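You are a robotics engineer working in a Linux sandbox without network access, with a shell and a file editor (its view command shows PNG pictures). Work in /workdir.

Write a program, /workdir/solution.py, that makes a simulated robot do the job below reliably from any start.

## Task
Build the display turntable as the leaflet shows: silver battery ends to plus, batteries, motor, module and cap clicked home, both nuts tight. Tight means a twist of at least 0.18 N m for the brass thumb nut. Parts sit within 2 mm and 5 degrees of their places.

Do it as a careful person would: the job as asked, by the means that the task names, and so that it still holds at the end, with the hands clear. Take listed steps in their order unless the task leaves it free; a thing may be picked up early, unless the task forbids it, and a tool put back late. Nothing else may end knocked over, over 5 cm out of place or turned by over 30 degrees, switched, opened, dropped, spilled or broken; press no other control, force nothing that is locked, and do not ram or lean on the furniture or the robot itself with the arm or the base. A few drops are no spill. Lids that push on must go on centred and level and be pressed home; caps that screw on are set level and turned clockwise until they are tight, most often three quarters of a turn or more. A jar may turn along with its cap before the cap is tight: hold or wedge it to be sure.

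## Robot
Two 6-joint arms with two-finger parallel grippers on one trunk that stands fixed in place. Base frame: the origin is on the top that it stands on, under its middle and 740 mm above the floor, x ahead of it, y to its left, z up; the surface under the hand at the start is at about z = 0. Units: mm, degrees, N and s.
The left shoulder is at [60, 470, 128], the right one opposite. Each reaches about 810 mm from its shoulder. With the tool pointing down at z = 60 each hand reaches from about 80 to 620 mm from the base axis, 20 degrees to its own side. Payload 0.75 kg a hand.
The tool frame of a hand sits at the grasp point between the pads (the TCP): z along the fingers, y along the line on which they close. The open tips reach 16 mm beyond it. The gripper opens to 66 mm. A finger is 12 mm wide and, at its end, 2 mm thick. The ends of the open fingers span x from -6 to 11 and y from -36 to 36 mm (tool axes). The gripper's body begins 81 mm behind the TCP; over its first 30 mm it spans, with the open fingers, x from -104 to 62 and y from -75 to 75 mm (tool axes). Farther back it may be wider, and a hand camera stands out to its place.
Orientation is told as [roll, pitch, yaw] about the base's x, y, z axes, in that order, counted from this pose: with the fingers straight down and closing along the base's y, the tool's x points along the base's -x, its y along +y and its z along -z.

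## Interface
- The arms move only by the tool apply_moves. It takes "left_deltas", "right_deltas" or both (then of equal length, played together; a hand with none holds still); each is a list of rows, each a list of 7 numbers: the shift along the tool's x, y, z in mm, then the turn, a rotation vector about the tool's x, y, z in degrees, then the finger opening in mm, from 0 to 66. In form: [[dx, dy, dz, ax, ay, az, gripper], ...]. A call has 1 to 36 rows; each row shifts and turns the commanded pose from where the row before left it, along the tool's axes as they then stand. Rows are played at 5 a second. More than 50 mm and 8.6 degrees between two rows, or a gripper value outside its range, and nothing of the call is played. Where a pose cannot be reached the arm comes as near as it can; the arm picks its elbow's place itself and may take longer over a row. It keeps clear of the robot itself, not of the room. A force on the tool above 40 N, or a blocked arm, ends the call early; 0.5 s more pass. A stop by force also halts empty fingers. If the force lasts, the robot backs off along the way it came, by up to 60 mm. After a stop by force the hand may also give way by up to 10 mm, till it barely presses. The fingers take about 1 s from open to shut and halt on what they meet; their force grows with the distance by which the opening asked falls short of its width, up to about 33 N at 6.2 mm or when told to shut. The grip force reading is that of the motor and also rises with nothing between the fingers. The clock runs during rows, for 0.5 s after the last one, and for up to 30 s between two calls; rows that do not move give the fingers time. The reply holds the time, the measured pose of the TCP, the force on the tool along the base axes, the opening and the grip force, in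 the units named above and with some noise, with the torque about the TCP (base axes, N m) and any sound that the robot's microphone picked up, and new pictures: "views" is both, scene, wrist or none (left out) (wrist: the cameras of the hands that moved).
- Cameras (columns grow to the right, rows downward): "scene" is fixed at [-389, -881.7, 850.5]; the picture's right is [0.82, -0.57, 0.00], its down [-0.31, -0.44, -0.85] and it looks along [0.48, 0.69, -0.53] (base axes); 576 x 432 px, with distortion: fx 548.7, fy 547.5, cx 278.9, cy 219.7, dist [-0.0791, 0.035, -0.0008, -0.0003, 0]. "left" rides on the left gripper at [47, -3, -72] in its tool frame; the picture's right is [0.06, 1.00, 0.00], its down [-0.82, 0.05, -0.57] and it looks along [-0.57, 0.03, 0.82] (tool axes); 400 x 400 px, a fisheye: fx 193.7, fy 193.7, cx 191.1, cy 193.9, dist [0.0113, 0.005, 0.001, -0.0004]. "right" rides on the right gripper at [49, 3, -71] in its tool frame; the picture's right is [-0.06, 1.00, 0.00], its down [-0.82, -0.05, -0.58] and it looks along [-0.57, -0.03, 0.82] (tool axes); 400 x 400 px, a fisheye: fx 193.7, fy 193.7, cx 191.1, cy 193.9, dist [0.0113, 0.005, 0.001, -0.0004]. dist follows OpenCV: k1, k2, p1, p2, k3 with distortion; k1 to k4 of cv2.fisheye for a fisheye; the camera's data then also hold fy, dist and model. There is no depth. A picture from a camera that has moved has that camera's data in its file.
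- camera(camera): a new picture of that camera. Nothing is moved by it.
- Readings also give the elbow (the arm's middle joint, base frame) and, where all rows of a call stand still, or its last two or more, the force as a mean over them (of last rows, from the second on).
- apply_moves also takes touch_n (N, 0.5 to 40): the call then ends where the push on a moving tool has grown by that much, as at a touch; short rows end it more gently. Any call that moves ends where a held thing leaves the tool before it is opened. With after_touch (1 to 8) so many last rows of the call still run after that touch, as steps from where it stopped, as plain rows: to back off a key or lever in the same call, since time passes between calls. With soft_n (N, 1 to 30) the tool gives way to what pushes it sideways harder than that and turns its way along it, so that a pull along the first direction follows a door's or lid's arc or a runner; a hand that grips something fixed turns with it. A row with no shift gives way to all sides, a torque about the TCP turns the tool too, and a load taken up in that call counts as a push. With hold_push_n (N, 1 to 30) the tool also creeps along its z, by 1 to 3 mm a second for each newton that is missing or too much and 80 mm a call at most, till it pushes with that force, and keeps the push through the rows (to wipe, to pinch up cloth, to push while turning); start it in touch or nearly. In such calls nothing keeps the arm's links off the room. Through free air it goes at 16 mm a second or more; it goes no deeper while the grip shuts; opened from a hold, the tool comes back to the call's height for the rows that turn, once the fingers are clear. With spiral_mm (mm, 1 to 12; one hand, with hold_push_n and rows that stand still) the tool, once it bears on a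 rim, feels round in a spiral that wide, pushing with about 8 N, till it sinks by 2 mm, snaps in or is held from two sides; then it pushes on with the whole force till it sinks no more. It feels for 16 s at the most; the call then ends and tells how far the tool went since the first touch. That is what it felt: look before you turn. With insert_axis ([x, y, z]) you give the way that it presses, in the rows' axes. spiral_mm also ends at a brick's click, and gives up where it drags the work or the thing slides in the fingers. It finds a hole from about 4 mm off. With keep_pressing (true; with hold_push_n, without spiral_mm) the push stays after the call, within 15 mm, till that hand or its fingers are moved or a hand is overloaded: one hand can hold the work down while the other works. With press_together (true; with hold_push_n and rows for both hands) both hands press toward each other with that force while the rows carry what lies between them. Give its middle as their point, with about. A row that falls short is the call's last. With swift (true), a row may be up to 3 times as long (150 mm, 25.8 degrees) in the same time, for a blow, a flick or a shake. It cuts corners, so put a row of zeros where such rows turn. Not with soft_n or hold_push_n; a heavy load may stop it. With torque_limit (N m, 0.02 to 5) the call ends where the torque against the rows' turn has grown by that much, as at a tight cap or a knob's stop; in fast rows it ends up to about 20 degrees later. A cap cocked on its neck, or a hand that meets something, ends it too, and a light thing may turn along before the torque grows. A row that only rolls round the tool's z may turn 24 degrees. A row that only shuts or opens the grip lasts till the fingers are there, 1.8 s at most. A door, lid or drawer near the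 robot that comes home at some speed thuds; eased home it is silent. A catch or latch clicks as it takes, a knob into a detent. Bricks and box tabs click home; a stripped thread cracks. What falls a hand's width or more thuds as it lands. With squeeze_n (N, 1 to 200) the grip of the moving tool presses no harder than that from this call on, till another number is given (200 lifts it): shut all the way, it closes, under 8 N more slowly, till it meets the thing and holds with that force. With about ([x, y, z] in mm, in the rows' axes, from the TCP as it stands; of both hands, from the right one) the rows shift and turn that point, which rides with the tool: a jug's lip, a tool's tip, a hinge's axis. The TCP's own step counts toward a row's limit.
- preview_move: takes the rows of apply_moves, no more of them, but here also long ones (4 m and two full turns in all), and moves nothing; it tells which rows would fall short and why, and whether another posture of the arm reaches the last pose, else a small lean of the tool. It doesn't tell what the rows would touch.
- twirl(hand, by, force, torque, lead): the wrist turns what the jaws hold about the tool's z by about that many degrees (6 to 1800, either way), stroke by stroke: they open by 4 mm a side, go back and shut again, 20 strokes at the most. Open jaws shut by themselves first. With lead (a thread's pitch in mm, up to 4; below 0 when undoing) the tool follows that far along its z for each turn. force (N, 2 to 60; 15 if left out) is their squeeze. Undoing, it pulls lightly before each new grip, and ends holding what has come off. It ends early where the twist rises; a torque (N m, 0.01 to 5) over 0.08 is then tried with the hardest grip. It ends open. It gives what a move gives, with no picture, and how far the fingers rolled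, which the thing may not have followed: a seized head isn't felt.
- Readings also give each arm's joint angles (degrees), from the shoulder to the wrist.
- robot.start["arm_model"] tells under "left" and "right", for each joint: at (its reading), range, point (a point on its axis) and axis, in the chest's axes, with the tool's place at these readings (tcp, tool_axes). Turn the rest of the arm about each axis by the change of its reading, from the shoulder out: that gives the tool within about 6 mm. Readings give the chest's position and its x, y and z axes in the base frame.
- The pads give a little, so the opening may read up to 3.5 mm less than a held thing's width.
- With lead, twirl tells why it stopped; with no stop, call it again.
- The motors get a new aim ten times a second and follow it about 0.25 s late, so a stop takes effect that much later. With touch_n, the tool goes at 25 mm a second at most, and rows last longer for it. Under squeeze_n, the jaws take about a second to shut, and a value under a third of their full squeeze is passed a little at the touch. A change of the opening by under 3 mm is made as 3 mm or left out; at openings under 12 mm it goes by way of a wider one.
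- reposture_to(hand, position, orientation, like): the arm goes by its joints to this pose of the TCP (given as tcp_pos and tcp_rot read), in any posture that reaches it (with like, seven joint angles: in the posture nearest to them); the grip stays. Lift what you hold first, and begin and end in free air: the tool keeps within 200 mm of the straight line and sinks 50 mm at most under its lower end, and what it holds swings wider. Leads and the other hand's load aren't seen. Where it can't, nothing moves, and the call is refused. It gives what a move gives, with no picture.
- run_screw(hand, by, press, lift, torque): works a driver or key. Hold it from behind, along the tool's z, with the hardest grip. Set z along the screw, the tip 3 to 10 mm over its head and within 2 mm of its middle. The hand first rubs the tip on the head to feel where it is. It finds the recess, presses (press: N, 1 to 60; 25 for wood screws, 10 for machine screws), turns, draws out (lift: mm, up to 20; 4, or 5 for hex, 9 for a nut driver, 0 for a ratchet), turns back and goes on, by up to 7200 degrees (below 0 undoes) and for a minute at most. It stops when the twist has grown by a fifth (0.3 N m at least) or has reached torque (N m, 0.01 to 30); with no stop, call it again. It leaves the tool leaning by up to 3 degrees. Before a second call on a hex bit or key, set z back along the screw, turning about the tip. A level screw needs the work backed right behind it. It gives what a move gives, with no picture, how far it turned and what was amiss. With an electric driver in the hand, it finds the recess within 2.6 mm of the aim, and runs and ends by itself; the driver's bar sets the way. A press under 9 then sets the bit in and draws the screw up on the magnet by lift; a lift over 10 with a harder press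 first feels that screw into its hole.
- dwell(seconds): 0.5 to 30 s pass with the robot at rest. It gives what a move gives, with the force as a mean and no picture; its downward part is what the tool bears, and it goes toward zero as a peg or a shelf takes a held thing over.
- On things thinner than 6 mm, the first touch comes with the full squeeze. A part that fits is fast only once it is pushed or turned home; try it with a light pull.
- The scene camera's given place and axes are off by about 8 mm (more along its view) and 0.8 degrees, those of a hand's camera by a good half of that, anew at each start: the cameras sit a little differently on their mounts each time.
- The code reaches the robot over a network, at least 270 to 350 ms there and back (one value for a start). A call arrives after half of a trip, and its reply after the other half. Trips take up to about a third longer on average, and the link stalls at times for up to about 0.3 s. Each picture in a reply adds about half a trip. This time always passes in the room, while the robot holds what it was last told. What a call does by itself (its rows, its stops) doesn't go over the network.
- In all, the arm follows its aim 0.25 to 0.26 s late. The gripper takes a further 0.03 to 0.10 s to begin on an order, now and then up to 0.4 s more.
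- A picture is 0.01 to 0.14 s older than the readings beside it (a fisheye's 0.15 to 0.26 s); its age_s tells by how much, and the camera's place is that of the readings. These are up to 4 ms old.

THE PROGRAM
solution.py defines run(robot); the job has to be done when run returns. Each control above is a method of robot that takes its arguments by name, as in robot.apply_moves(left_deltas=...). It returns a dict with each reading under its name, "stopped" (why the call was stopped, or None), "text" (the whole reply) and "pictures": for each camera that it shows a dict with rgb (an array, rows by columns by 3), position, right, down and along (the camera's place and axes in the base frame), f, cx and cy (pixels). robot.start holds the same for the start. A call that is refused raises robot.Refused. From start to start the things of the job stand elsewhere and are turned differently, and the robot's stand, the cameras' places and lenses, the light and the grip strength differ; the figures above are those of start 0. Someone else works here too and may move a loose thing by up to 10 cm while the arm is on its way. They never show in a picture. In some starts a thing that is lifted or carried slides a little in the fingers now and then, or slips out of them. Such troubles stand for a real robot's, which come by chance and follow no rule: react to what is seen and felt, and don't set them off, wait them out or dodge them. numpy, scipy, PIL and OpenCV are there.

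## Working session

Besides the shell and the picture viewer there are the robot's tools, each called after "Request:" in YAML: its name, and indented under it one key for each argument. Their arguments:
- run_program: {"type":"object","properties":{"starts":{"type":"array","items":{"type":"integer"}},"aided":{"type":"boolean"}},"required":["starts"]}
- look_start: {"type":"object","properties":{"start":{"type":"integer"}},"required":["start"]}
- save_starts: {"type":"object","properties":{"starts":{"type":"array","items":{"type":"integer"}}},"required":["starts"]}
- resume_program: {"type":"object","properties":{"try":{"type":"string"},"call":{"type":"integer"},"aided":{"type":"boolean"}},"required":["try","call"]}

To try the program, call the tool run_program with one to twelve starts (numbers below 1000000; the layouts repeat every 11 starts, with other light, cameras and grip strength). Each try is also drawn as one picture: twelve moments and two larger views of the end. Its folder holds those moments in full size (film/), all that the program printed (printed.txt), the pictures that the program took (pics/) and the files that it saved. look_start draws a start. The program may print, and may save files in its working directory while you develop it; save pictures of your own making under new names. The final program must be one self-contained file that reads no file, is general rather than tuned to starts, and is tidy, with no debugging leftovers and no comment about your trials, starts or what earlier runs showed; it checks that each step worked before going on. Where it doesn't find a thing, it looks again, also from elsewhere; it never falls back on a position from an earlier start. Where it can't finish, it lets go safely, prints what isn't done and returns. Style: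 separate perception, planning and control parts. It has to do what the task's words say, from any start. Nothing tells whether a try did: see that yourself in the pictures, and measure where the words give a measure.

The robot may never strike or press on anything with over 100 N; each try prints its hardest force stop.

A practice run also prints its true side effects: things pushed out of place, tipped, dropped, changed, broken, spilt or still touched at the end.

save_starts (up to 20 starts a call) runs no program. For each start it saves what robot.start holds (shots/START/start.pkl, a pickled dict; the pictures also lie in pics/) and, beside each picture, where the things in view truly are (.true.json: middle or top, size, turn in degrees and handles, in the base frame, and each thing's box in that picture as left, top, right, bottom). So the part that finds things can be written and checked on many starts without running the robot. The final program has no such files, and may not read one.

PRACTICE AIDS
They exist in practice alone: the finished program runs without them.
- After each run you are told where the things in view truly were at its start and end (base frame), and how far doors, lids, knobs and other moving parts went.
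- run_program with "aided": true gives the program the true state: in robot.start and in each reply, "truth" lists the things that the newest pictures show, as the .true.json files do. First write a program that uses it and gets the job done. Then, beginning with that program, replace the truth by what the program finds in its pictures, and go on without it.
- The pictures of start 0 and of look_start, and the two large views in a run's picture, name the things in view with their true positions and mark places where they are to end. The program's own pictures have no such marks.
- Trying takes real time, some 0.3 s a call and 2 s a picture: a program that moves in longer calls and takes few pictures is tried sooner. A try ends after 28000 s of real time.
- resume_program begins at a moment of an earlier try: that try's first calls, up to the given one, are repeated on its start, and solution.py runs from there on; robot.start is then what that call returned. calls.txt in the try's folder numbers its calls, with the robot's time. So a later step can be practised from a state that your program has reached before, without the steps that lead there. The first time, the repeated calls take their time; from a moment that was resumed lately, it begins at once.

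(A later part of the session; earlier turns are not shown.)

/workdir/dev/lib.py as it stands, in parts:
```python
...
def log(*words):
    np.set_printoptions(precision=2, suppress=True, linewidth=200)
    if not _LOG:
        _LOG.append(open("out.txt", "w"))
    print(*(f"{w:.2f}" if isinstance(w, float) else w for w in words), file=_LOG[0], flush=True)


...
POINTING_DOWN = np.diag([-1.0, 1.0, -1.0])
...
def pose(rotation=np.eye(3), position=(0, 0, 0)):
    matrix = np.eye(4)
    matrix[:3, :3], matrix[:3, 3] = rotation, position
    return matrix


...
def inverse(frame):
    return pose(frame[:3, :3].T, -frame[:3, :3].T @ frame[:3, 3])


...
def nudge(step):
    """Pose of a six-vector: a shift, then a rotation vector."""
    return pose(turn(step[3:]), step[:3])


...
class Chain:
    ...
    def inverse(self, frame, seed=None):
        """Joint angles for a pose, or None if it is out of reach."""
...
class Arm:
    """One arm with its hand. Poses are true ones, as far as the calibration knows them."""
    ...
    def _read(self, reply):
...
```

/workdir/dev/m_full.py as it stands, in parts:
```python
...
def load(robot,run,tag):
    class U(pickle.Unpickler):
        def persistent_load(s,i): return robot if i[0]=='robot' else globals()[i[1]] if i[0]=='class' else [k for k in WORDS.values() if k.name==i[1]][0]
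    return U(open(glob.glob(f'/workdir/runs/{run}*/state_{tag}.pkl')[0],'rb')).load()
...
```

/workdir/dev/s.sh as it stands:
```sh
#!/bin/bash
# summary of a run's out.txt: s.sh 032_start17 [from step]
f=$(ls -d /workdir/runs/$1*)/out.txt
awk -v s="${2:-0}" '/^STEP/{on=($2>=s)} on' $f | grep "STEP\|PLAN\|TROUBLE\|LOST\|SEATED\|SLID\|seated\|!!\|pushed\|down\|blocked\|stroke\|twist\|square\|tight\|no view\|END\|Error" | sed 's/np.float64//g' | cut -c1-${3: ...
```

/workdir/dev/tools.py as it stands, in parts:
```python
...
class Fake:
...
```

Request:
run_program:
  starts: [17,11,12,13,14,15]
  aided: true

```text
start 17: the program ran to its end; ended at 2878 s after 1621 calls; force stops 0; side effects: turntable gear red is still touched; turntable ball2 is still touched; picture: runs/032_start17/film.png
truly, at the start (base frame, mm): white gear middle [205.0, -433.0, 17.0], turned 127.0 degrees; yellow gear middle [234.0, -191.0, 17.0], turned 45.0 degrees; blue gear middle [213.0, -310.0, 17.0], turned -90.0 degrees; red drive gear middle [342.0, -391.0, 39.0], turned -25.0 degrees; clear top plate middle [373.0, 235.0, 18.0], turned -90.0 degrees; steel ball middle [278.0, 359.0, 17.0], turned -75.0 degrees; steel ball middle [168.0, 334.0, 17.0], turned 150.0 degrees; steel ball middle [152.0, -33.0, 7.0], turned 77.0 degrees; black platter middle [368.0, -265.0, 19.0], turned -90.0 degrees; green battery middle [209.0, 267.0, 17.0], turned 175.0 degrees; green battery middle [225.0, 334.0, 17.0], turned 92.0 degrees; brass thumb nut middle [305.0, 97.0, 17.0], turned -41.0 degrees; brass thumb nut middle [200.0, -119.0, 17.0], turned 120.0 degrees; round motor middle [185.0, 88.0, 22.0], turned 16.0 degrees; speed module middle [179.0, 174.0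, 19.0], turned 167.0 degrees; silver centre cap middle [457.0, -413.0, 17.0], turned 50.0 degrees
truly, at the end (base frame, mm): white gear middle [285.0, -79.0, 47.0], turned 173.0 degrees; yellow gear middle [312.0, -94.0, 52.0], turned 42.0 degrees; red drive gear middle [313.0, -40.0, 84.0], turned 46.0 degrees; clear top plate middle [314.0, -41.0, 76.0], turned -90.0 degrees; steel ball middle [366.0, -40.0, 80.0], turned -107.0 degrees; steel ball middle [288.0, 5.0, 80.0], turned 41.0 degrees; steel ball middle [305.0, -52.0, 94.0], turned 168.0 degrees; black platter middle [368.0, -265.0, 19.0], turned -90.0 degrees; brass thumb nut middle [256.0, 38.0, 79.0], turned -57.0 degrees; brass thumb nut middle [371.0, -118.0, 79.0], turned 126.0 degrees; silver centre cap middle [457.0, -413.0, 17.0], turned 50.0 degrees; turntable chassis middle [313.0, -40.0, 47.0], turned -90.0 degrees; turntable project board middle [314.0, -40.0, 7.0], turned -90.0 degrees; turntable leaflet middle [581.0, -27.0, 133.0], turned -89.0 degrees
Trying again: the motor has moved.
Trying again: the top plate does not go into its place.
Trying again: the top plate does not go into its place.
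Trying again: the right arm finds no clear way to [169. -27.  66.].
Trying again: the right arm finds no clear way to [169. -28.  70.].
Trying again: the right arm finds no clear way to [169. -28.  67.].
Trying again: the right arm finds no clear way to [169. -28.  68.].
Trying again: the right arm finds no clear way to [169. -28.  70.].
Trying again: the ball does not go into its place.
Trying again: the ball does not go into its place.
>CAP_S or TR[0]>CAP_T: raise RuntimeError('DEV CAP')
                                             ^^^^^^^^^^^^^^^^^^^^^^^^^^^^^
RuntimeError: DEV CAP

start 11: the program ran to its end; ended at 389 s after 147 calls; force stops 0; side effects: none; picture: runs/032_start11/film.png
truly, at the start (base frame, mm): white gear middle [213.0, -245.0, 17.0], turned -90.0 degrees; yellow gear middle [210.0, -42.0, 17.0], turned 170.0 degrees; blue gear middle [283.0, -176.0, 17.0], turned 153.0 degrees; red drive gear middle [288.0, -263.0, 39.0], turned -123.0 degrees; clear top plate middle [373.0, 385.0, 18.0], turned -90.0 degrees; steel ball middle [249.0, 297.0, 17.0], turned 125.0 degrees; steel ball middle [262.0, 229.0, 17.0], turned -174.0 degrees; steel ball middle [180.0, 25.0, 17.0], turned -162.0 degrees; black platter middle [468.0, -258.0, 18.0], turned -87.0 degrees; green battery middle [209.0, 522.0, 7.0], turned -12.0 degrees; green battery middle [189.0, 285.0, 17.0], turned -2.0 degrees; brass thumb nut middle [241.0, 411.0, 17.0], turned -171.0 degrees; brass thumb nut middle [183.0, 188.0, 17.0], turned -92.0 degrees; round motor middle [224.0, 340.0, 22.0], turned 77.0 degrees; speed module middle [158.0, 120.0, 17.0], turned -134.0 degrees; silver centre cap middle [476.0, -141.0, 11.0], turned 87.0 degrees
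truly, at the end (base frame, mm): white gear middle [213.0, -245.0, 17.0], turned -90.0 degrees; yellow gear middle [210.0, -42.0, 17.0], turned 170.0 degrees; blue gear middle [283.0, -176.0, 17.0], turned 153.0 degrees; red drive gear middle [288.0, -263.0, 39.0], turned -123.0 degrees; clear top plate middle [373.0, 385.0, 18.0], turned -90.0 degrees; steel ball middle [180.0, 25.0, 17.0], turned -162.0 degrees; black platter middle [468.0, -258.0, 18.0], turned -87.0 degrees; green battery middle [209.0, 522.0, 7.0], turned -12.0 degrees; green battery middle [331.0, 171.0, 32.0], turned -91.0 degrees; brass thumb nut middle [241.0, 411.0, 17.0], turned -171.0 degrees; brass thumb nut middle [183.0, 188.0, 17.0], turned -92.0 degrees; round motor middle [224.0, 340.0, 22.0], turned 77.0 degrees; speed module middle [158.0, 120.0, 17.0], turned -134.0 degrees; silver centre cap middle [476.0, -141.0, 11.0], turned 87.0 degrees; yellow paint bottle middle [331.0, -594.0, 41.0], turned -90.0 degrees; needle oil bottle middle [275.0, -594.0, 31.0], turned -90.0 degrees
Trying again: no way to grip the battery is free.
Trying again: no way to grip the battery is free.
Trying again: no way to grip the battery is free.
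Trying again: no way to grip the battery is free.
Trying again: no way to grip the battery is free.
Trying again: no way to grip the battery is free.
Trying again: no way to grip the battery is free.
Trying again: no way to grip the battery is free.
Trying again: no way to grip the battery is free.
Trying again: no way to grip the battery is free.
Stopped: no way to grip the battery is free.
Not done: battery, module, motor, white gear, yellow gear, blue gear, red gear, top plate, nut, nut, ball, ball, ball, platter, cap
>CAP_S or TR[0]>CAP_T: raise RuntimeError('DEV CAP')
                                             ^^^^^^^^^^^^^^^^^^^^^^^^^^^^^
RuntimeError: DEV CAP

start 12: the program ran to its end; ended at 381 s after 102 calls; force stops 0; side effects: none; picture: runs/032_start12/film.png
truly, at the start (base frame, mm): white gear middle [517.0, -288.0, 16.0], turned 86.0 degrees; yellow gear middle [225.0, -63.0, 17.0], turned 19.0 degrees; blue gear middle [228.0, -137.0, 17.0], turned -9.0 degrees; red drive gear middle [382.0, -257.0, 39.0], turned -45.0 degrees; clear top plate middle [423.0, 385.0, 18.0], turned -90.0 degrees; steel ball middle [202.0, 93.0, 7.0], turned 99.0 degrees; steel ball middle [246.0, 240.0, 17.0], turned -90.0 degrees; steel ball middle [238.0, 303.0, 17.0], turned 110.0 degrees; black platter middle [418.0, -115.0, 19.0], turned -90.0 degrees; green battery middle [308.0, 249.0, 17.0], turned 150.0 degrees; green battery middle [203.0, 197.0, 7.0], turned -88.0 degrees; brass thumb nut middle [257.0, 140.0, 17.0], turned -126.0 degrees; brass thumb nut middle [288.0, -100.0, 17.0], turned 127.0 degrees; round motor middle [247.0, 410.0, 22.0], turned -13.0 degrees; speed module middle [241.0, 18.0, 19.0], turned 39.0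 degrees; silver centre cap middle [319.0, -154.0, 17.0], turned 151.0 degrees
truly, at the end (base frame, mm): white gear middle [517.0, -288.0, 16.0], turned 86.0 degrees; yellow gear middle [225.0, -63.0, 17.0], turned 19.0 degrees; blue gear middle [228.0, -137.0, 17.0], turned -9.0 degrees; red drive gear middle [382.0, -257.0, 39.0], turned -45.0 degrees; clear top plate middle [423.0, 385.0, 18.0], turned -90.0 degrees; steel ball middle [202.0, 93.0, 7.0], turned 99.0 degrees; steel ball middle [246.0, 240.0, 17.0], turned -90.0 degrees; steel ball middle [238.0, 303.0, 17.0], turned 110.0 degrees; black platter middle [418.0, -115.0, 19.0], turned -90.0 degrees; green battery middle [381.0, 171.0, 31.0], turned -89.0 degrees; green battery middle [203.0, 197.0, 7.0], turned -88.0 degrees; brass thumb nut middle [257.0, 140.0, 17.0], turned -126.0 degrees; brass thumb nut middle [288.0, -100.0, 17.0], turned 127.0 degrees; round motor middle [247.0, 410.0, 22.0], turned -13.0 degrees; speed module middle [241.0, 18.0, 19.0], turned 39.0 degrees; silver centre cap middle [319.0, -154.0, 17.0], turned 151.0 degrees
Trying again: no way to grip the battery is free.
Trying again: no way to grip the battery is free.
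Trying again: no way to grip the battery is free.
Trying again: no way to grip the battery is free.
Trying again: no way to grip the battery is free.
Trying again: no way to grip the battery is free.
Trying again: no way to grip the battery is free.
Trying again: no way to grip the battery is free.
Trying again: no way to grip the battery is free.
Trying again: no way to grip the battery is free.
Stopped: no way to grip the battery is free.
Not done: battery, module, motor, white gear, yellow gear, blue gear, red gear, top plate, nut, nut, ball, ball, ball, platter, cap
>CAP_S or TR[0]>CAP_T: raise RuntimeError('DEV CAP')
                                             ^^^^^^^^^^^^^^^^^^^^^^^^^^^^^
RuntimeError: DEV CAP

start 13: the program ran to its end; ended at 3041 s after 1872 calls; force stops 1, the hardest at 40 N; side effects: turntable gear white is still touched; picture: runs/032_start13/film.png
truly, at the start (base frame, mm): white gear middle [272.0, -208.0, 17.0], turned -14.0 degrees; yellow gear middle [217.0, -131.0, 17.0], turned 87.0 degrees; blue gear middle [443.0, -332.0, 17.0], turned 150.0 degrees; red drive gear middle [358.0, -348.0, 39.0], turned -90.0 degrees; clear top plate middle [423.0, 285.0, 18.0], turned -90.0 degrees; steel ball middle [302.0, 315.0, 17.0], turned -150.0 degrees; steel ball middle [247.0, 137.0, 17.0], turned 128.0 degrees; black platter middle [418.0, -215.0, 19.0], turned -90.0 degrees; green battery middle [248.0, 458.0, 7.0], turned -1.0 degrees; green battery middle [255.0, 355.0, 17.0], turned -90.0 degrees; brass thumb nut middle [206.0, 75.0, 11.0], turned -21.0 degrees; brass thumb nut middle [205.0, -209.0, 11.0], turned 115.0 degrees; round motor middle [286.0, 229.0, 22.0], turned -134.0 degrees;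 speed module middle [383.0, 417.0, 16.0], turned 77.0 degrees; silver centre cap middle [501.0, -401.0, 11.0], turned 76.0 degrees; turntable chassis middle [363.0, 10.0, 47.0], turned -90.0 degrees
truly, at the end (base frame, mm): white gear middle [188.0, -36.0, 47.0], turned 7.0 degrees; yellow gear middle [218.0, -130.0, 17.0], turned 87.0 degrees; blue gear middle [444.0, -331.0, 17.0], turned 150.0 degrees; red drive gear middle [359.0, -347.0, 39.0], turned -90.0 degrees; clear top plate middle [423.0, 286.0, 18.0], turned -90.0 degrees; steel ball middle [302.0, 316.0, 17.0], turned -150.0 degrees; steel ball middle [247.0, 137.0, 17.0], turned 128.0 degrees; steel ball middle [66.0, 220.0, 7.0], turned -81.0 degrees; black platter middle [419.0, -214.0, 19.0], turned -90.0 degrees; green battery middle [382.0, 72.0, 31.0], turned -90.0 degrees; green battery middle [344.0, 72.0, 32.0], turned -90.0 degrees; brass thumb nut middle [205.0, 74.0, 9.0], turned -24.0 degrees; brass thumb nut middle [205.0, -206.0, 9.0], turned 133.0 degrees; round motor middle [329.0, 0.0, 37.0], turned -162.0 degrees; speed module middle [418.0, 32.0, 29.0], turned -90.0 degrees; silver centre cap middle [503.0, -398.0, 11.0], turned 63.0 degrees
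Trying again: the white gear does not go into its place.
Trying again: the white gear does not go into its place.
Trying again: the white gear does not go into its place.
Trying again: the white gear does not go into its place.
Trying again: the white gear does not go into its place.
Trying again: the white gear does not go into its place.
Trying again: the white gear does not go into its place.
Trying again: the white gear does not go into its place.
Trying again: the white gear does not go into its place.
Trying again: the white gear does not go into its place.
>CAP_S or TR[0]>CAP_T: raise RuntimeError('DEV CAP')
                                             ^^^^^^^^^^^^^^^^^^^^^^^^^^^^^
RuntimeError: DEV CAP

start 14: the program ran to its end; ended at 3079 s after 1708 calls; force stops 0; side effects: none; picture: runs/032_start14/film.png
truly, at the start (base frame, mm): white gear middle [213.0, -395.0, 17.0], turned -90.0 degrees; yellow gear middle [207.0, -180.0, 17.0], turned 25.0 degrees; blue gear middle [235.0, -311.0, 17.0], turned -5.0 degrees; red drive gear middle [477.0, -430.0, 36.0], turned 32.0 degrees; clear top plate middle [433.0, 306.0, 18.0], turned -171.0 degrees; steel ball middle [433.0, 192.0, 17.0], turned 55.0 degrees; steel ball middle [203.0, 112.0, 17.0], turned -179.0 degrees; steel ball middle [401.0, 193.0, 17.0], turned -162.0 degrees; black platter middle [368.0, -265.0, 19.0], turned -90.0 degrees; green battery middle [229.0, 351.0, 17.0], turned -179.0 degrees; green battery middle [191.0, 273.0, 19.0], turned 27.0 degrees; brass thumb nut middle [308.0, 148.0, 17.0], turned 23.0 degrees; brass thumb nut middle [273.0, 104.0, 17.0], turned -87.0 degrees; round motor middle [222.0, 172.0, 22.0], turned 51.0 degrees; speed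 module middle [174.0, 72.0, 19.0], turned -123.0 degrees; silver centre cap middle [332.0, -388.0, 17.0], turned 36.0 degrees
truly, at the end (base frame, mm): white gear middle [286.0, -78.0, 47.0], turned -57.0 degrees; yellow gear middle [314.0, -93.0, 52.0], turned 28.0 degrees; red drive gear middle [314.0, -38.0, 84.0], turned 91.0 degrees; clear top plate middle [314.0, -38.0, 76.0], turned -90.0 degrees; steel ball middle [289.0, -82.0, 80.0], turned 37.0 degrees; steel ball middle [366.0, -37.0, 80.0], turned -179.0 degrees; steel ball middle [288.0, 7.0, 80.0], turned -177.0 degrees; black platter middle [315.0, -38.0, 95.0], turned -89.0 degrees; brass thumb nut middle [256.0, 39.0, 79.0], turned -14.0 degrees; brass thumb nut middle [373.0, -116.0, 79.0], turned 52.0 degrees; round motor middle [278.0, -49.0, 32.0], turned 80.0 degrees; silver centre cap middle [314.0, -38.0, 111.0], turned 81.0 degrees; yellow paint bottle middle [331.0, -744.0, 41.0], turned -90.0 degrees; small colour cup middle [389.0, -744.0, 24.0], turned -90.0 degrees; needle oil bottle middle [275.0, -744.0, 31.0], turned -90.0 degrees; green paint bottle middle [331.0, -802.0, 41.0], turned -90.0 degrees
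Trying again: the top plate does not go into its place.
Trying again: the top plate does not go into its place.
Trying again: the fingers missed the nut.
Trying again: the ball has moved.
Trying again: the ball has moved.

start 15: the program ran to its end; ended at 2189 s after 1284 calls; force stops 0; side effects: none; picture: runs/032_start15/film.png
truly, at the start (base frame, mm): white gear middle [349.0, -186.0, 17.0], turned -80.0 degrees; yellow gear middle [168.0, -155.0, 17.0], turned -155.0 degrees; blue gear middle [226.0, -228.0, 17.0], turned -72.0 degrees; red drive gear middle [317.0, -301.0, 39.0], turned 100.0 degrees; clear top plate middle [373.0, 335.0, 18.0], turned -90.0 degrees; steel ball middle [267.0, 452.0, 17.0], turned -16.0 degrees; steel ball middle [163.0, 95.0, 17.0], turned 37.0 degrees; steel ball middle [239.0, 294.0, 17.0], turned -116.0 degrees; black platter middle [451.0, -330.0, 19.0], turned 169.0 degrees; green battery middle [164.0, 203.0, 17.0], turned 8.0 degrees; green battery middle [134.0, 153.0, 7.0], turned -92.0 degrees; brass thumb nut middle [242.0, 185.0, 17.0], turned -114.0 degrees; brass thumb nut middle [187.0, -8.0, 17.0], turned -135.0 degrees; round motor middle [188.0, 346.0, 22.0], turned 131.0 degrees; speed module middle [212.0, 467.0, 16.0], turned 78.0 degrees; silver centre cap middle [450.0, -198.0, 17.0], turned -35.0 degrees
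truly, at the end (base frame, mm): yellow gear middle [313.0, 5.0, 52.0], turned -169.0 degrees; red drive gear middle [314.0, 59.0, 84.0], turned 121.0 degrees; clear top plate middle [315.0, 58.0, 77.0], turned -90.0 degrees; steel ball middle [267.0, 452.0, 17.0], turned -16.0 degrees; steel ball middle [59.0, 95.0, 7.0], turned 137.0 degrees; steel ball middle [239.0, 294.0, 17.0], turned -116.0 degrees; black platter middle [452.0, -330.0, 18.0], turned 169.0 degrees; brass thumb nut middle [242.0, 185.0, 16.0], turned -114.0 degrees; brass thumb nut middle [263.0, 122.0, 80.0], turned -103.0 degrees; silver centre cap middle [451.0, -198.0, 16.0], turned -35.0 degrees; yellow paint bottle middle [331.0, -644.0, 41.0], turned -90.0 degrees; needle oil bottle middle [275.0, -644.0, 31.0], turned -90.0 degrees; small colour cup middle [389.0, -644.0, 24.0], turned -90.0 degrees; green paint bottle middle [331.0, -702.0, 41.0], turned -90.0 degrees; cleaner bottle middle [331.0, -760.0, 44.0], turned -90.0 degrees; airbrush middle [267.0, -770.0, 17.0], turned -90.0 degrees
Trying again: the module is not where it was seen.
Trying again: the top plate does not go into its place.
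Trying again: the nut does not go into its place.
Trying again: the nut does not go into its place.
Trying again: the nut is not to be seen on its stud.
Trying again: the nut is not to be seen on its stud.
Trying again: the nut is not to be seen on its stud.
Stopped: the nut is not to be seen on its stud.
Not done: nut, nut, ball, ball, ball, platter, cap
```

```bash
cd /workdir && dev/s.sh 032_start14 8 | grep -v stroke; grep END runs/032_start*/out.txt
```

```text
STEP 8 top plate call 639 sim 1117.70 wall 678.47 cpu 44.28
PLAN top plate left 1.62 7.00 False
  down 22.58 
  down 13.65 
  down 35.52 
  down 13.13 
  down 13.06 
  SLID
  down 13.93 
  blocked 61.10 4.54 [-2.52  4.09 -4.92]
  down 24.84 
  down 14.08 
TROUBLE the top plate does not go into its place
PLAN top plate left 1.62 7.00 False
  down 11.81 
  down 11.63 
  blocked 56.25 5.54 [-0.6 -0.2  0.7]
  down 38.64 
  down 19.49 
  down 14.67 
  down 16.91 
  down 33.10 
  down 16.40 
TROUBLE the top plate does not go into its place
PLAN top plate left 1.61 7.00 False
  down 3.21 
  down 16.19 
  down 7.48 
  blocked 43.63 4.61 [ 4.  -7.8  0.3]
  down 35.93 
  down 36.33 
  down 0.03 
  seated [-1.04 -0.44  0.65  0.44 -0.25  0.21] 0.65 1.00 707
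STEP 9 nut call 1222 sim 2026.00 wall 1171.79 cpu 59.50
PLAN nut left 0.00 0.00 False
  down 9.40 
  down 5.66 
  seated [-0.2  -0.28  6.14  0.79 -0.27 -0.  ] 0.73 1.00 196
  seated [-0.21 -0.25  3.23  0.83 -0.26 -0.  ] 0.73 1.00 196
  seated [-0.21 -0.22  0.31  0.87 -0.28 -0.  ] 0.73 1.00 196
  !! 1335 ['stopped in row 8 (left hand): the torque grew by the amount asked; the commanded pose is now the measured one'] [255.8
  twist 0.24 0.79 [-1.13  0.59  5.62] 24.80
  twist 0.19 0.64 [-1.66  1.59  5.71] 24.40
  twist 0.29 0.68 [-1.47  1.45  5.61] 24.10
  twist 0.30 0.64 [-0.58  0.37  5.83] 24.10
  twist 0.40 1.13 [-0.79  0.79  5.92] 24.10
  twist 0.45 1.13 [-0.79  0.88  5.83] 24.40
  seated [-0.35  0.11 -0.22  1.05 -0.43 -0.  ] 0.72 1.00 197
  seated [-0.38  0.13 -3.08  1.   -0.34 -0.  ] 0.72 1.00 197
  seated [-0.4   0.17 -5.97  1.05 -0.29  0.  ] 0.72 1.00 196
STEP 10 nut call 1362 sim 2314.90 wall 1360.66 cpu 62.86
PLAN nut right 4.44 7.00 False
TROUBLE the fingers missed the nut
PLAN nut right 5.67 7.00 False
  SLID
  down 3.22 
  seated [ 0.05 -0.13  5.92 -0.82 -0.07  0.  ] 0.70 1.00 194
  seated [ 0.04 -0.12  3.04 -0.9  -0.06  0.  ] 0.70 1.00 194
  seated [ 0.01 -0.11  0.15 -0.98 -0.05  0.  ] 0.70 1.00 194
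  !! 1472 ['stopped in row 22 (right hand): the torque grew by the amount asked; the commanded pose is now the measured one'] [ 37
  twist 0.27 0.92 [ 1.19 -0.85  3.35] 24.10
  twist 0.34 0.91 [ 0.98 -0.85  3.36] 24.10
  twist 0.36 0.85 [ 0.82 -0.86  3.26] 24.40
  twist 0.40 1.30 [1.16 0.41 2.93] 24.40
  twist 0.34 0.87 [ 0.31 -0.71  2.98] 24.60
  twist 0.20 0.64 [-0.69 -1.25  3.  ] 24.40
  seated [-0.15 -1.12 -1.1  -2.61 -0.01 -0.01] 0.72 1.00 194
  seated [-0.15 -1.13 -3.95 -2.72  0.13 -0.01] 0.72 1.00 194
  seated [-0.15 -1.09 -6.82 -2.64  0.18 -0.01] 0.72 1.00 194
STEP 11 ball call 1499 sim 2643.30 wall 1565.73 cpu 68.62
PLAN ball right 2.93 14.00 False
TROUBLE the ball has moved
PLAN ball right 2.96 14.00 False
  down 1.13 
  seated [-2.47  2.22  1.13 -0.   -0.    0.  ] 0.43 0.74615383 64
NOT SEATED?
STEP 12 ball call 1543 sim 2737.80 wall 1612.73 cpu 73.44
PLAN ball left 1.94 7.00 False
  down 2.12 
  seated [-1.85  1.95  1.19 -0.   -0.    0.  ] 0.58 1.00 64
NOT SEATED?
STEP 13 ball call 1577 sim 2811.60 wall 1654.47 cpu 77.35
PLAN ball left 3.69 14.00 False
TROUBLE the ball has moved
PLAN ball left 3.69 14.00 False
  down 2.42 
  seated [-0.36 -1.29 -0.43  0.   -0.    0.  ] 0.52 1.00 64
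STEP 14 platter call 1619 sim 2901.70 wall 1699.89 cpu 80.84
  square [(0.34, 51.4), (0.59, 0.6), (0.58, 1.2), (0.58, 1.7), (0.49, 9.6), (0.36, 42.6)]
PLAN platter right 0.01 0.00 False
  down 0.55 
  seated [ 0.63  0.5   0.82  0.72 -0.19  1.15] 0.76 1.00 686
STEP 15 cap call 1665 sim 2995.50 wall 1754.56 cpu 83.02
PLAN cap right 0.00 0.00 False
  down 8.06 
  pushed [-1.82 -1.23  0.38] [ 4.8  7.3 14.4] snap
  seated [ 0.68 -0.53  0.27 -1.04 -1.85  0.  ] 0.74 1.00 158
END 1708 1813.92 cpu 84.46 MB 244
runs/032_start11/out.txt:END 147 220.12 cpu 51.14 MB 224
runs/032_start12/out.txt:END 102 225.09 cpu 70.88 MB 209
runs/032_start13/out.txt:END 1872 1892.56 cpu 85.17 MB 230
runs/032_start14/out.txt:END 1708 1813.92 cpu 84.46 MB 244
runs/032_start15/out.txt:END 1284 1426.11 cpu 69.25 MB 223
runs/032_start17/out.txt:END 1621 1817.09 cpu 108.31 MB 234
```

View /workdir/runs/032_start14/film.png

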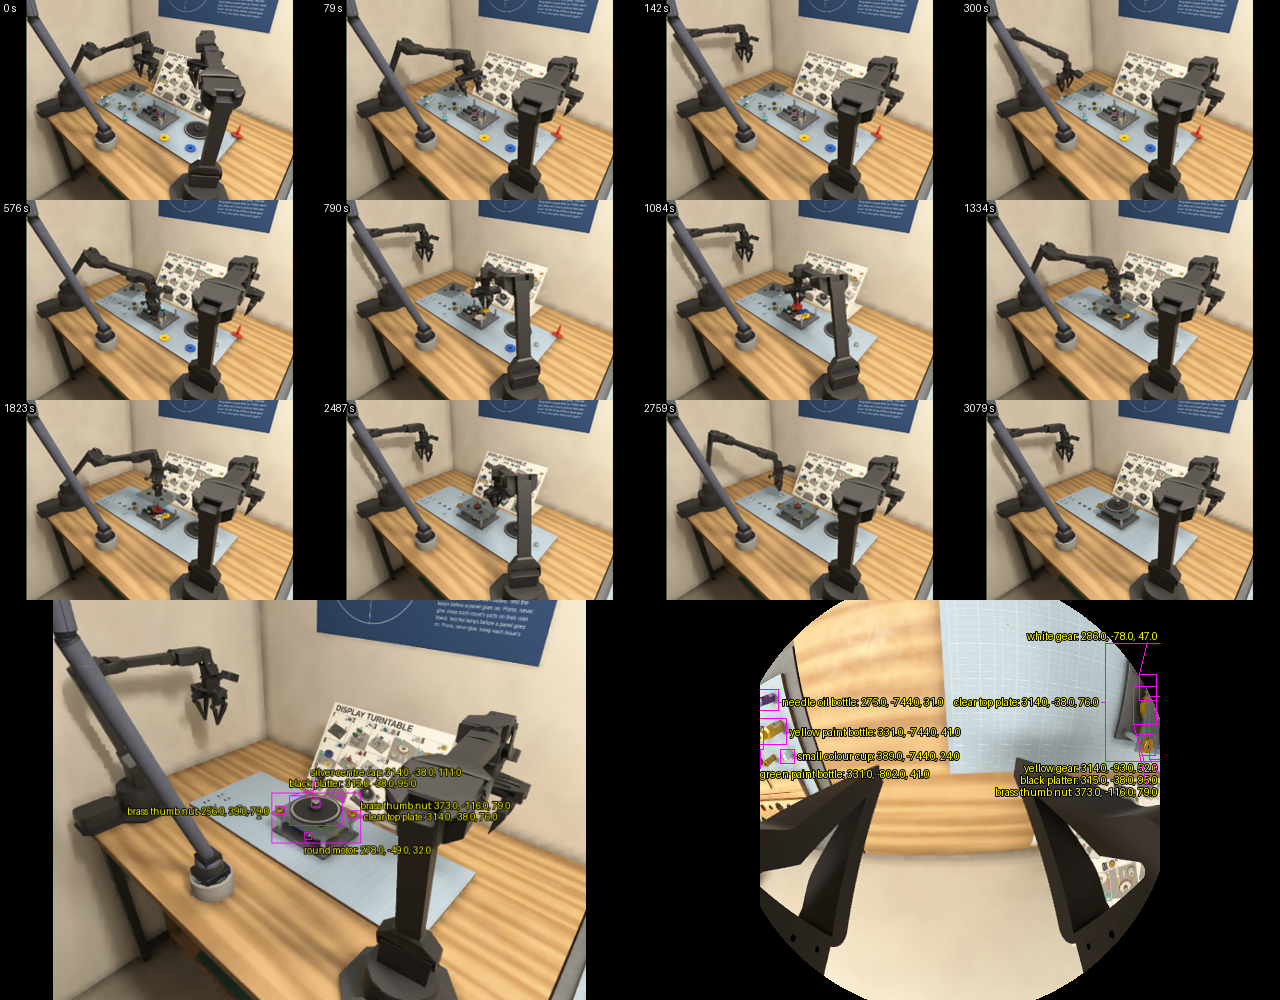

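```bash
cd /workdir && awk '/^STEP 8/{on=1} on' runs/032_start14/out.txt | grep -v "inhand\|track" | sed -n '2,75p' | cut -c1-150; grep stroke runs/032_start14/out.txt | cut -c1-100
```

```text
  inspect left [('top plate', [436.2, 304.5, 11.8], 0, np.float64(0.67))]
PLAN top plate left 1.62 7.00 False
  miss [-0.35 -0.36  1.1 ] [-0.48  0.32  1.28]
  closed 38.20 28.70 [-3.61  0.98  2.17]
    pic 651 held [ 1.59  0.25 22.36] tilt 0.15 w 38.20 [([433.0, 306.0, 18.0], 0)] 
    pic 652 held [ 1.53  0.25 22.41] tilt 0.45 w 38.20 [([434.0, 307.0, 47.0], 0)] 
    pic 654 held [ 1.62  0.27 22.43] tilt 0.53 w 38.20 [([317.0, -38.0, 149.0], 0)] ERR left top plate| 0.11 0.54 -0.11 0.31 0.46
  chassis [-0.2   0.06  0.13  0.01 -0.01 -0.01] 0.24 331
    pic 658 held [ 1.64  0.26 22.42] tilt 0.66 w 38.20 [([313.0, -39.0, 124.0], 1)] ERR left top plate| 0.39 0.60 -0.34 0.15 0.70
  at [-0.36  3.   24.39]
     lower 0.00 [-0.36  3.28 22.19] [ 1.25  0.68 -0.01] [ 5.7 -9.  -1.2] 
     lower 0 [ 0.08  2.7  22.5 ] [1.05 0.6  0.08] [  5.9 -12.9   0.8] 
     lower 2.50 [-0.69  4.27 22.48] [1.46 0.77 0.39] [-3.2  7.1 -6.2] 
     lower 3.00 [-0.56  4.04 22.58] [1.39 0.69 0.39] [ 2.  -2.8 -1.7] 
     lower 3.00 [-0.56  4.04 22.58] [1.39 0.69 0.39] [ 1.7 -3.6 -1. ] 
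  down 22.58 
    pic 669 held [ 1.64  0.29 22.44] tilt 1.89 w 38.20 [([313.0, -34.0, 134.0], 2)] ERR left top plate| -0.11 0.17 0.06 0.20 0.05
  chassis [ 0.04 -0.08  0.13  0.02 -0.02 -0.07] 0.29 371
    pic 673 held [ 1.62  0.25 22.44] tilt 1.09 w 38.20 [([314.0, -38.0, 116.0], 1)] ERR left top plate| -0.05 0.82 -0.17 0.62 0.55
  at [-0.87  2.26 34.51]
     lower 0.00 [-0.21  1.25 34.73] [ 0.4  -0.01 -0.01] [  7.  -14.    1.7] 
     lower 2.50 [-0.51  1.8  32.62] [ 0.54 -0.01  0.  ] [  6.6 -10.3   0.4] 
     lower 0 [-0.73  1.47 32.72] [ 0.47  0.06 -0.01] [ 5.  -8.6 -0.6] 
     lower 2.50 [-1.08  2.65 28.01] [0.75 0.22 0.01] [  5.2 -10.6   0.2] 
     lower 0 [-0.48  0.86 27.04] [ 0.26 -0.02 -0.  ] [ 4.4 -9.3 -0.6] 
     lower 0 [-0.58  0.96 27.24] [ 0.26 -0.02 -0.  ] [ 5.  -9.8 -0.5] 
     lower 2.50 [-0.38  1.41 26.33] [ 0.4  -0.01  0.31] [  5.5 -10.2   0.2] 
     lower 2.50 [-0.78  1.6  24.43] [ 0.4  -0.01  0.31] [  5.9 -11.1   0.6] 
     lower 0 [-0.37  0.94 23.74] [ 0.26 -0.01  0.3 ] [  6.2 -13.8  -0.5] 
     lower 2.50 [-0.9   1.81 21.82] [0.47 0.07 0.31] [  6.3 -10.9   1.3] 
     lower 0 [-1.1   1.36 21.83] [0.33 0.06 0.3 ] [ 3.7 -7.3 -0.1] 
     lower 2.50 [-0.99  1.36 21.33] [0.33 0.06 0.31] [ 4.  -9.9  0.7] 
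     lower 3.00 [-1.32  1.93 19.02] [0.54 0.14 0.32] [ 5.2 -9.5  1.6] 
     lower 0 [-1.42  1.37 19.03] [0.4  0.14 0.31] [ 4.  -8.5  0. ] 
     lower 2.50 [-1.42  1.67 18.53] [0.4  0.14 0.31] [ 5.5 -9.3  0.8] 
     lower 3.00 [-1.48  1.53 17.23] [0.33 0.06 0.21] [  5.1 -10.    0.8] 
     lower 3.00 [-1.37  1.72 14.63] [0.33 0.06 0.22] [  6.1 -12.3   1.3] 
     lower 0 [-0.92  2.08 15.03] [ 0.48 -0.07  0.24] [ 3.1 -5.2 -1. ] 
     lower 2.50 [-1.37  0.87 14.54] [0.19 0.05 0.21] [ 4.8 -8.6  0.3] 
     lower 3.00 [-1.34  1.13 13.35] [ 0.12 -0.02  0.21] [ 2.1 -5.3 -1.8] 
     lower 3.00 [-1.44  1.33 13.55] [ 0.12 -0.02  0.21] [ 2.9 -5.  -0.7] 
     lower 3.00 [-1.54  1.33 13.65] [ 0.12 -0.02  0.21] [ 1.6 -3.2 -0.9] 
  down 13.65 
    pic 701 held [ 1.57  0.23 22.47] tilt 0.36 w 38.20 [([312.0, -37.0, 141.0], 0)] ERR left top plate| 0.01 0.60 -0.46 0.41 0.43
  chassis [-0.11  0.07  0.17  0.02 -0.03  0.07] 0.28 345
    pic 705 held [ 1.55  0.23 22.44] tilt 0.55 w 38.20 [([315.0, -38.0, 125.0], 1)] ERR left top plate| 0.29 0.82 -0.07 0.37 0.79
  at [ 0.17  0.67 36.93]
     lower 0.00 [ 0.5   0.43 36.04] [-0.18  0.09  0.1 ] [  4.3 -11.1   0.2] 
     lower 0.00 [ 0.6   0.34 36.14] [-0.18  0.09  0.1 ] [ 1.2 -5.9 -0.2] 
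     lower 2.50 [ 0.37  1.32 35.92] [0.03 0.17 0.21] [ 2.2 -3.5  0.4] 
     lower 3.00 [ 0.37  1.31 35.72] [0.03 0.17 0.21] [ 4.1 -8.3  1.6] 
     lower 3.00 [ 0.37  1.41 35.52] [0.03 0.17 0.21] [ 3.6 -7.   1.1] 
  down 35.52 
    pic 716 held [ 1.54  0.22 22.46] tilt 0.16 w 38.20 [([315.0, -37.0, 139.0], 1)] ERR left top plate| 0.33 0.20 -0.15 -0.10 0.37
  chassis [-0.18 -0.25  0.06  0.01 -0.03  0.08] 0.26 337
    pic 720 held [ 1.58  0.25 22.42] tilt 0.15 w 38.20 [([313.0, -39.0, 123.0], 0)] ERR left top plate| 0.38 0.62 0.27 0.17 0.71
  at [ 0.63  0.17 39.83]
     lower 0.00 [ 0.3   0.44 36.52] [ 0.29 -0.    0.12] [  6.7 -13.3   0.3] 
     lower 0 [ 0.44  0.19 33.33] [ 0.22 -0.08  0.02] [  7.2 -14.6   0.7] 
     lower 0 [ 0.65 -0.28 30.54] [ 0.08 -0.08  0.02] [  7.  -14.4   0.7] 
     lower 0 [ 0.56 -0.09 28.44] [ 0.08 -0.08  0.03] [  8.1 -14.    0.2] 
     lower 0 [ 0.56  0.15 25.43] [ 0.22 -0.08 -0.06] [  7.3 -14.3   0.6] 
     lower 0 [ 0.27  0.24 23.03] [ 0.22 -0.08 -0.05] [ 4.1 -7.8 -1.6] 
     lower 0 [ 0.41 -0.45 21.74] [ 0.01 -0.16 -0.06] [  6.9 -13.7   0. ] 
     lower 0 [ 0.28 -0.33 20.34] [ 0.08 -0.08 -0.06] [ 4.1 -8.6 -0.2] 
     lower 0 [ 0.51 -0.92 20.35] [-0.13 -0.16 -0.17] [  6.  -10.4   0.2] 
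     lower 2.50 [-0.91  2.09 17.  ] [ 0.71  0.16 -0.13] [-1.2  5.4 -3.9] 
     lower 0 [-0.2  -0.06 14.84] [ 0.08 -0.08 -0.15] [  6.6 -13.1   0.8] 
     lower 0 [ 0.46 -0.72 13.85] [-0.05 -0.23 -0.14] [  7.  -14.    0.3] 
     lower 0 [ 0.36 -0.62 13.95] [-0.05 -0.23 -0.14] [ 4.6 -9.7  0.3] 
     lower 2.50 [ 0.33  0.91 13.03] [ 0.29 -0.14 -0.12] [-1.6  6.2 -5.1] 
     lower 2.50 [ 0.33  0.91 13.13] [ 0.29 -0.14 -0.12] [-0.3  2.1 -2.4] 
     lower 3.00 [ 0.33  0.91 13.13] [ 0.29 -0.14 -0.12] [ 1.5 -1.5 -1.1] 
     lower 3.00 [ 0.33  0.91 13.13] [ 0.29 -0.14 -0.12] [ 1.13 -0.65 -0.64] 
  stroke 6.00 [ 0.37 -0.43  6.48] -145.85 0.08 24.10 False
  stroke 5.20 [ 0.71 -0.6   4.89] -144.95 0.10 24.10 False
  stroke 4.40 [-0.8   0.46  2.89] -144.19 0.14 24.40 False
  stroke 3.60 [-0.55  0.11  3.08] -142.75 0.11 24.10 False
  stroke 2.80 [ 0.44 -0.38  2.48] -141.64 0.15 24.10 False
  stroke 2.00 [-0.16 -0.08  1.57] -140.59 0.14 24.10 False
  stroke 1.20 [ 0.5  -0.49  1.18] -139.85 0.16 24.10 False
  stroke 0.40 [-1.39 -0.14  0.07] 77.82 -0.27 24.10 True
  stroke 6.00 [0.37 1.3  3.11] 146.54 0.09 24.80 False
  stroke 5.20 [0.48 2.27 4.68] 146.57 0.07 24.60 False
  stroke 4.40 [0.79 2.23 5.39] 146.70 0.09 24.10 False
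  stroke 3.60 [0.35 0.99 2.96] 146.70 0.11 24.10 False
  stroke 2.80 [0.83 2.14 1.4 ] 146.13 0.15 24.10 False
  stroke 2.00 [1.42 2.84 0.29] 145.78 0.09 24.10 False
  stroke 1.20 [ 1.35  2.32 -0.54] 144.93 0.12 25.00 False
  stroke 0.40 [-0.81  2.77  1.18] 81.87 -0.18 24.10 True
```

```bash
cd /workdir/dev && cat > aims.py <<'EOF'
from dbg import *
import sys,os
def aims(run):
    """per call: n, side, aim joints, joints, force, rows, known"""
    d=glob.glob(f'/workdir/runs/{run}*')[0]; cache=d+'/aims.pkl'
    if os.path.exists(cache): return pickle.load(open(cache,'rb'))
    out=[]; cmd={}; arms=None
    with open(d+'/log.pkl','rb') as f:
        while True:
            try: e=pickle.load(f)
            except Exception: break
            r=e['reply']
            if e['n']==0: arms={s:Arm(Fake(r),s) for s in('left','right')}; continue
            A=e['args']
            if e['name']=='reposture_to':
                s=A['hand']; cmd[s]=pose(Rotation.from_euler('xyz',A['orientation'],degrees=True).as_matrix()@POINTING_DOWN,A['position']); rows=[]
            elif e['name']=='apply_moves':
                s='left' if 'left_deltas' in A else 'right'; rows=A[s+'_deltas']
                if cmd.get(s) is not None:
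                    for row in rows: cmd[s]=cmd[s]@nudge(np.array(row[:6]))
            else: continue
            a=arms[s]; a._read(r)
            if r['stopped'] or 'short' in r['text']: cmd[s]=None
            q=a.chain.inverse(cmd[s],a.joints) if cmd.get(s) is not None else None
            out.append(dict(n=e['n'],side=s,aim=q,q=a.joints.copy(),F=a.force,T=a.torque,rows=len(rows),t=r['time_s'],tcp=np.array(r[s+'_tcp_pos']),w=a.width))
    pickle.dump(out,open(cache,'wb')); return out
if __name__=='__main__':
    L=aims(sys.argv[1]); last={}
    for e in L:
        p=last.get(e['side']); last[e['side']]=e
        if int(sys.argv[2])<=e['n']<=int(sys.argv[3]) and e['aim'] is not None and p['aim'] is not None:
            f=lambda v:' '.join(f'{x:5.2f}' for x in v)
            print(e['n'],e['rows'],'dA',f((e['aim']-p['aim'])[:5]),'| dq',f((e['q']-p['q'])[:5]),'| lead',f((e['aim']-e['q'])[:5]),'| z %.1f Fz %.1f'%(e['tcp'][2],e['F'][2]))
    print(e['q'])
EOF
python3 aims.py 032_start14 654 700
```

```text
654 1 dA  0.00 -0.00  0.00  0.00 -0.00 | dq -0.00  0.09 -0.10  0.04  0.10 | lead  0.33 -0.39 -0.80  0.06  0.16 | z 162.9 Fz 2.0
655 3 dA  0.27 -1.71  4.75 -0.00 -3.29 | dq  0.24  0.00  3.43 -0.12 -2.52 | lead  0.36 -2.10  0.51  0.17 -0.61 | z 144.8 Fz 1.6
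656 3 dA -0.00 -0.02  1.38  0.00 -0.96 | dq  0.16 -0.04  1.41  0.02 -1.05 | lead  0.19 -2.07  0.48  0.15 -0.52 | z 137.8 Fz 2.1
657 3 dA  0.00 -0.00 -0.05 -0.20  0.16 | dq -0.03 -0.02  0.05  0.10 -0.07 | lead  0.22 -2.05  0.38 -0.15 -0.29 | z 137.7 Fz 0.9
658 2 dA -0.00 -0.00  0.00  0.00 -0.00 | dq  0.03  0.05 -0.09 -0.10  0.08 | lead  0.19 -2.10  0.47 -0.05 -0.37 | z 137.7 Fz 1.0
659 3 dA -0.54 -0.18  1.82  0.21 -1.51 | dq -0.02 -0.17  1.97  0.10 -1.30 | lead -0.34 -2.12  0.32  0.05 -0.58 | z 128.9 Fz -3.2
660 3 dA -0.00 -0.15  1.47 -0.00 -1.31 | dq -0.00  0.12  1.03 -0.04 -1.24 | lead -0.34 -2.39  0.76  0.09 -0.65 | z 122.4 Fz 1.0
661 3 dA  0.00 -0.00 -0.16 -0.18  0.25 | dq -0.08 -0.17  0.81 -0.01 -0.42 | lead -0.25 -2.22 -0.20 -0.08  0.02 | z 119.7 Fz -1.5
662 3 dA  0.00  0.00  0.43  0.22 -0.73 | dq -0.07  0.05 -0.16  0.04  0.20 | lead -0.18 -2.28  0.39  0.10 -0.91 | z 120.0 Fz -3.2
663 3 dA  0.00 -0.00  0.24  0.18  0.14 | dq -0.04 -0.04  1.08  0.13 -0.98 | lead -0.14 -2.24 -0.45  0.14  0.21 | z 114.7 Fz 0.7
664 2 dA  0.00 -0.02  0.42 -0.00 -0.40 | dq -0.01 -0.10  0.61 -0.00 -0.51 | lead -0.13 -2.15 -0.65  0.14  0.32 | z 112.5 Fz -1.2
665 2 dA  0.00 -0.01  0.45 -0.00 -0.43 | dq -0.02 -0.04  0.03  0.01 -0.21 | lead -0.11 -2.12 -0.24  0.13  0.10 | z 112.8 Fz 0.8
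666 2 dA -0.00  0.31  0.14  0.09  0.14 | dq  0.02  0.01 -0.04 -0.06  0.49 | lead -0.13 -1.82 -0.06  0.28 -0.25 | z 112.8 Fz -6.2
667 2 dA  0.00  0.06  0.04  0.02  0.00 | dq  0.01 -0.03  0.04 -0.04 -0.11 | lead -0.15 -1.73 -0.06  0.35 -0.14 | z 112.9 Fz -1.7
668 2 dA -0.00  0.00 -0.02  0.00  0.02 | dq  0.00  0.00  0.00  0.00  0.00 | lead -0.15 -1.73 -0.08  0.35 -0.12 | z 112.9 Fz -1.0
669 8 dA  0.15  2.44 -10.34 -0.35  8.44 | dq -0.00  1.10 -8.80  0.00  8.02 | lead  0.00 -0.39 -1.62 -0.00  0.29 | z 148.2 Fz -5.6
670 3 dA  0.40 -2.52  4.03  0.01 -3.53 | dq  0.01 -0.04  1.84 -0.09 -2.62 | lead  0.40 -2.86  0.57  0.09 -0.61 | z 139.3 Fz 1.3
671 3 dA -0.00 -0.35  2.33  0.00 -1.72 | dq  0.00 -0.56  2.66  0.01 -2.10 | lead  0.39 -2.65  0.24  0.08 -0.23 | z 130.8 Fz 1.0
672 3 dA  0.00 -0.00  0.11  0.31 -0.22 | dq  0.07 -0.11  0.40  0.00 -0.29 | lead  0.33 -2.54 -0.05  0.39 -0.16 | z 129.8 Fz 1.4
673 2 dA  0.00  0.00 -0.00 -0.00  0.00 | dq  0.00 -0.05  0.07 -0.00 -0.02 | lead  0.32 -2.49 -0.12  0.39 -0.14 | z 129.9 Fz 1.1
674 3 dA -0.00 -0.67  2.01 -0.28 -1.82 | dq  0.01 -0.44  1.34  0.17 -1.30 | lead  0.31 -2.72  0.55 -0.06 -0.67 | z 127.2 Fz 1.4
675 3 dA  0.00 -0.27  0.81 -0.00 -0.55 | dq  0.02 -0.37  1.23 -0.26 -0.97 | lead  0.29 -2.62  0.12  0.20 -0.24 | z 124.4 Fz 0.4
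676 3 dA  0.00 -0.00  0.17  0.00 -0.27 | dq  0.01 -0.04  0.00  0.04  0.13 | lead  0.28 -2.58  0.29  0.17 -0.65 | z 124.7 Fz -1.1
677 3 dA -0.00  0.00  0.00 -0.03  0.00 | dq  0.03 -0.09  0.18 -0.04 -0.18 | lead  0.25 -2.49  0.12  0.18 -0.47 | z 124.7 Fz -1.5
678 3 dA -0.00  0.00  0.12 -0.07 -0.15 | dq  0.01  0.04 -0.09  0.04  0.15 | lead  0.24 -2.53  0.33  0.08 -0.77 | z 124.8 Fz -2.8
679 2 dA  0.00 -0.03  0.44 -0.00 -0.41 | dq -0.01 -0.01 -0.01 -0.02 -0.30 | lead  0.25 -2.55  0.78  0.09 -0.88 | z 125.0 Fz 1.7
680 2 dA -0.00  0.31  0.16  0.10  0.13 | dq  0.03 -0.07  0.53 -0.06 -0.32 | lead  0.23 -2.17  0.41  0.26 -0.42 | z 122.9 Fz 0.4
681 2 dA  0.00 -0.34  0.25 -0.11 -0.52 | dq -0.00  0.02 -0.05  0.09 -0.00 | lead  0.23 -2.53  0.72  0.06 -0.93 | z 123.0 Fz -0.6
682 2 dA -0.00  0.31  0.18  0.10  0.11 | dq -0.03 -0.06  0.98  0.02 -0.61 | lead  0.26 -2.16 -0.08  0.14 -0.22 | z 118.3 Fz 0.2
683 2 dA  0.00 -0.36  0.79 -0.11 -1.03 | dq  0.03 -0.08  0.36 -0.00 -0.83 | lead  0.23 -2.44  0.34  0.04 -0.42 | z 117.3 Fz -0.6
684 2 dA  0.00 -0.01  0.20 -0.00 -0.19 | dq  0.00 -0.04  0.04 -0.00  0.00 | lead  0.22 -2.41  0.50  0.04 -0.61 | z 117.5 Fz -0.5
685 2 dA -0.00  0.31  0.16  0.10  0.13 | dq -0.01  0.07  0.04 -0.09  0.03 | lead  0.23 -2.16  0.62  0.23 -0.52 | z 116.6 Fz 0.2
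686 2 dA  0.00 -0.01  0.18  0.00 -0.18 | dq  0.03 -0.12  0.58 -0.00 -0.46 | lead  0.20 -2.05  0.22  0.24 -0.24 | z 114.7 Fz 0.6
687 2 dA  0.00 -0.32  0.17 -0.11 -0.46 | dq -0.03  0.08 -0.01  0.06 -0.21 | lead  0.23 -2.45  0.40  0.07 -0.49 | z 114.0 Fz -0.5
688 2 dA  0.00  0.31  0.34  0.10 -0.04 | dq  0.02 -0.05  0.45 -0.02 -0.17 | lead  0.22 -2.09  0.30  0.20 -0.37 | z 112.1 Fz 1.3
689 2 dA  0.00 -0.31  0.17 -0.11 -0.46 | dq  0.02 -0.06  0.11  0.05 -0.18 | lead  0.20 -2.34  0.35  0.04 -0.64 | z 112.1 Fz -0.1
690 2 dA  0.00  0.31  0.20  0.10  0.09 | dq -0.01  0.01  0.07  0.00 -0.08 | lead  0.21 -2.05  0.48  0.14 -0.47 | z 111.6 Fz 0.7
691 2 dA  0.00  0.06  0.14  0.02 -0.08 | dq  0.01  0.06  0.31 -0.02 -0.15 | lead  0.20 -2.05  0.31  0.18 -0.39 | z 109.3 Fz 1.6
692 2 dA  0.00 -0.37  0.19 -0.12 -0.55 | dq  0.01 -0.01  0.03  0.05 -0.15 | lead  0.18 -2.40  0.47  0.00 -0.79 | z 109.3 Fz 0.0
693 2 dA  0.00  0.31  0.20  0.10  0.09 | dq -0.01 -0.08  0.24  0.00 -0.16 | lead  0.20 -2.01  0.43  0.10 -0.54 | z 108.8 Fz 0.8
694 2 dA  0.00  0.06  0.13  0.02 -0.08 | dq  0.02 -0.08  0.41 -0.03 -0.42 | lead  0.17 -1.87  0.16  0.15 -0.20 | z 107.5 Fz 0.8
695 2 dA  0.00  0.00  0.24  0.00 -0.24 | dq -0.02 -0.02  0.54 -0.00 -0.52 | lead  0.19 -1.84 -0.15  0.15  0.08 | z 104.9 Fz 1.3
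696 2 dA  0.00 -0.35  0.23 -0.12 -0.59 | dq  0.02  0.05 -0.16 -0.19  0.19 | lead  0.18 -2.24  0.24  0.22 -0.70 | z 105.3 Fz -1.0
697 2 dA -0.00  0.30  0.13  0.11  0.16 | dq -0.00  0.04  0.04  0.24 -0.28 | lead  0.18 -1.97  0.34  0.09 -0.26 | z 104.8 Fz 0.3
698 2 dA  0.00  0.07  0.13  0.01 -0.07 | dq  0.00 -0.17  0.54 -0.04 -0.47 | lead  0.18 -1.74 -0.08  0.14  0.13 | z 103.6 Fz -1.8
699 2 dA  0.00  0.01  0.21  0.00 -0.22 | dq  0.00 -0.07  0.09 -0.00 -0.02 | lead  0.17 -1.66  0.05  0.14 -0.07 | z 103.8 Fz -0.7
700 2 dA -0.00 -0.00 -0.04  0.00  0.04 | dq  0.01 -0.01  0.01 -0.00  0.01 | lead  0.17 -1.65  0.01  0.14 -0.04 | z 103.9 Fz -0.9
[  5.78 -14.5  106.47   2.5   85.21   3.91]
```

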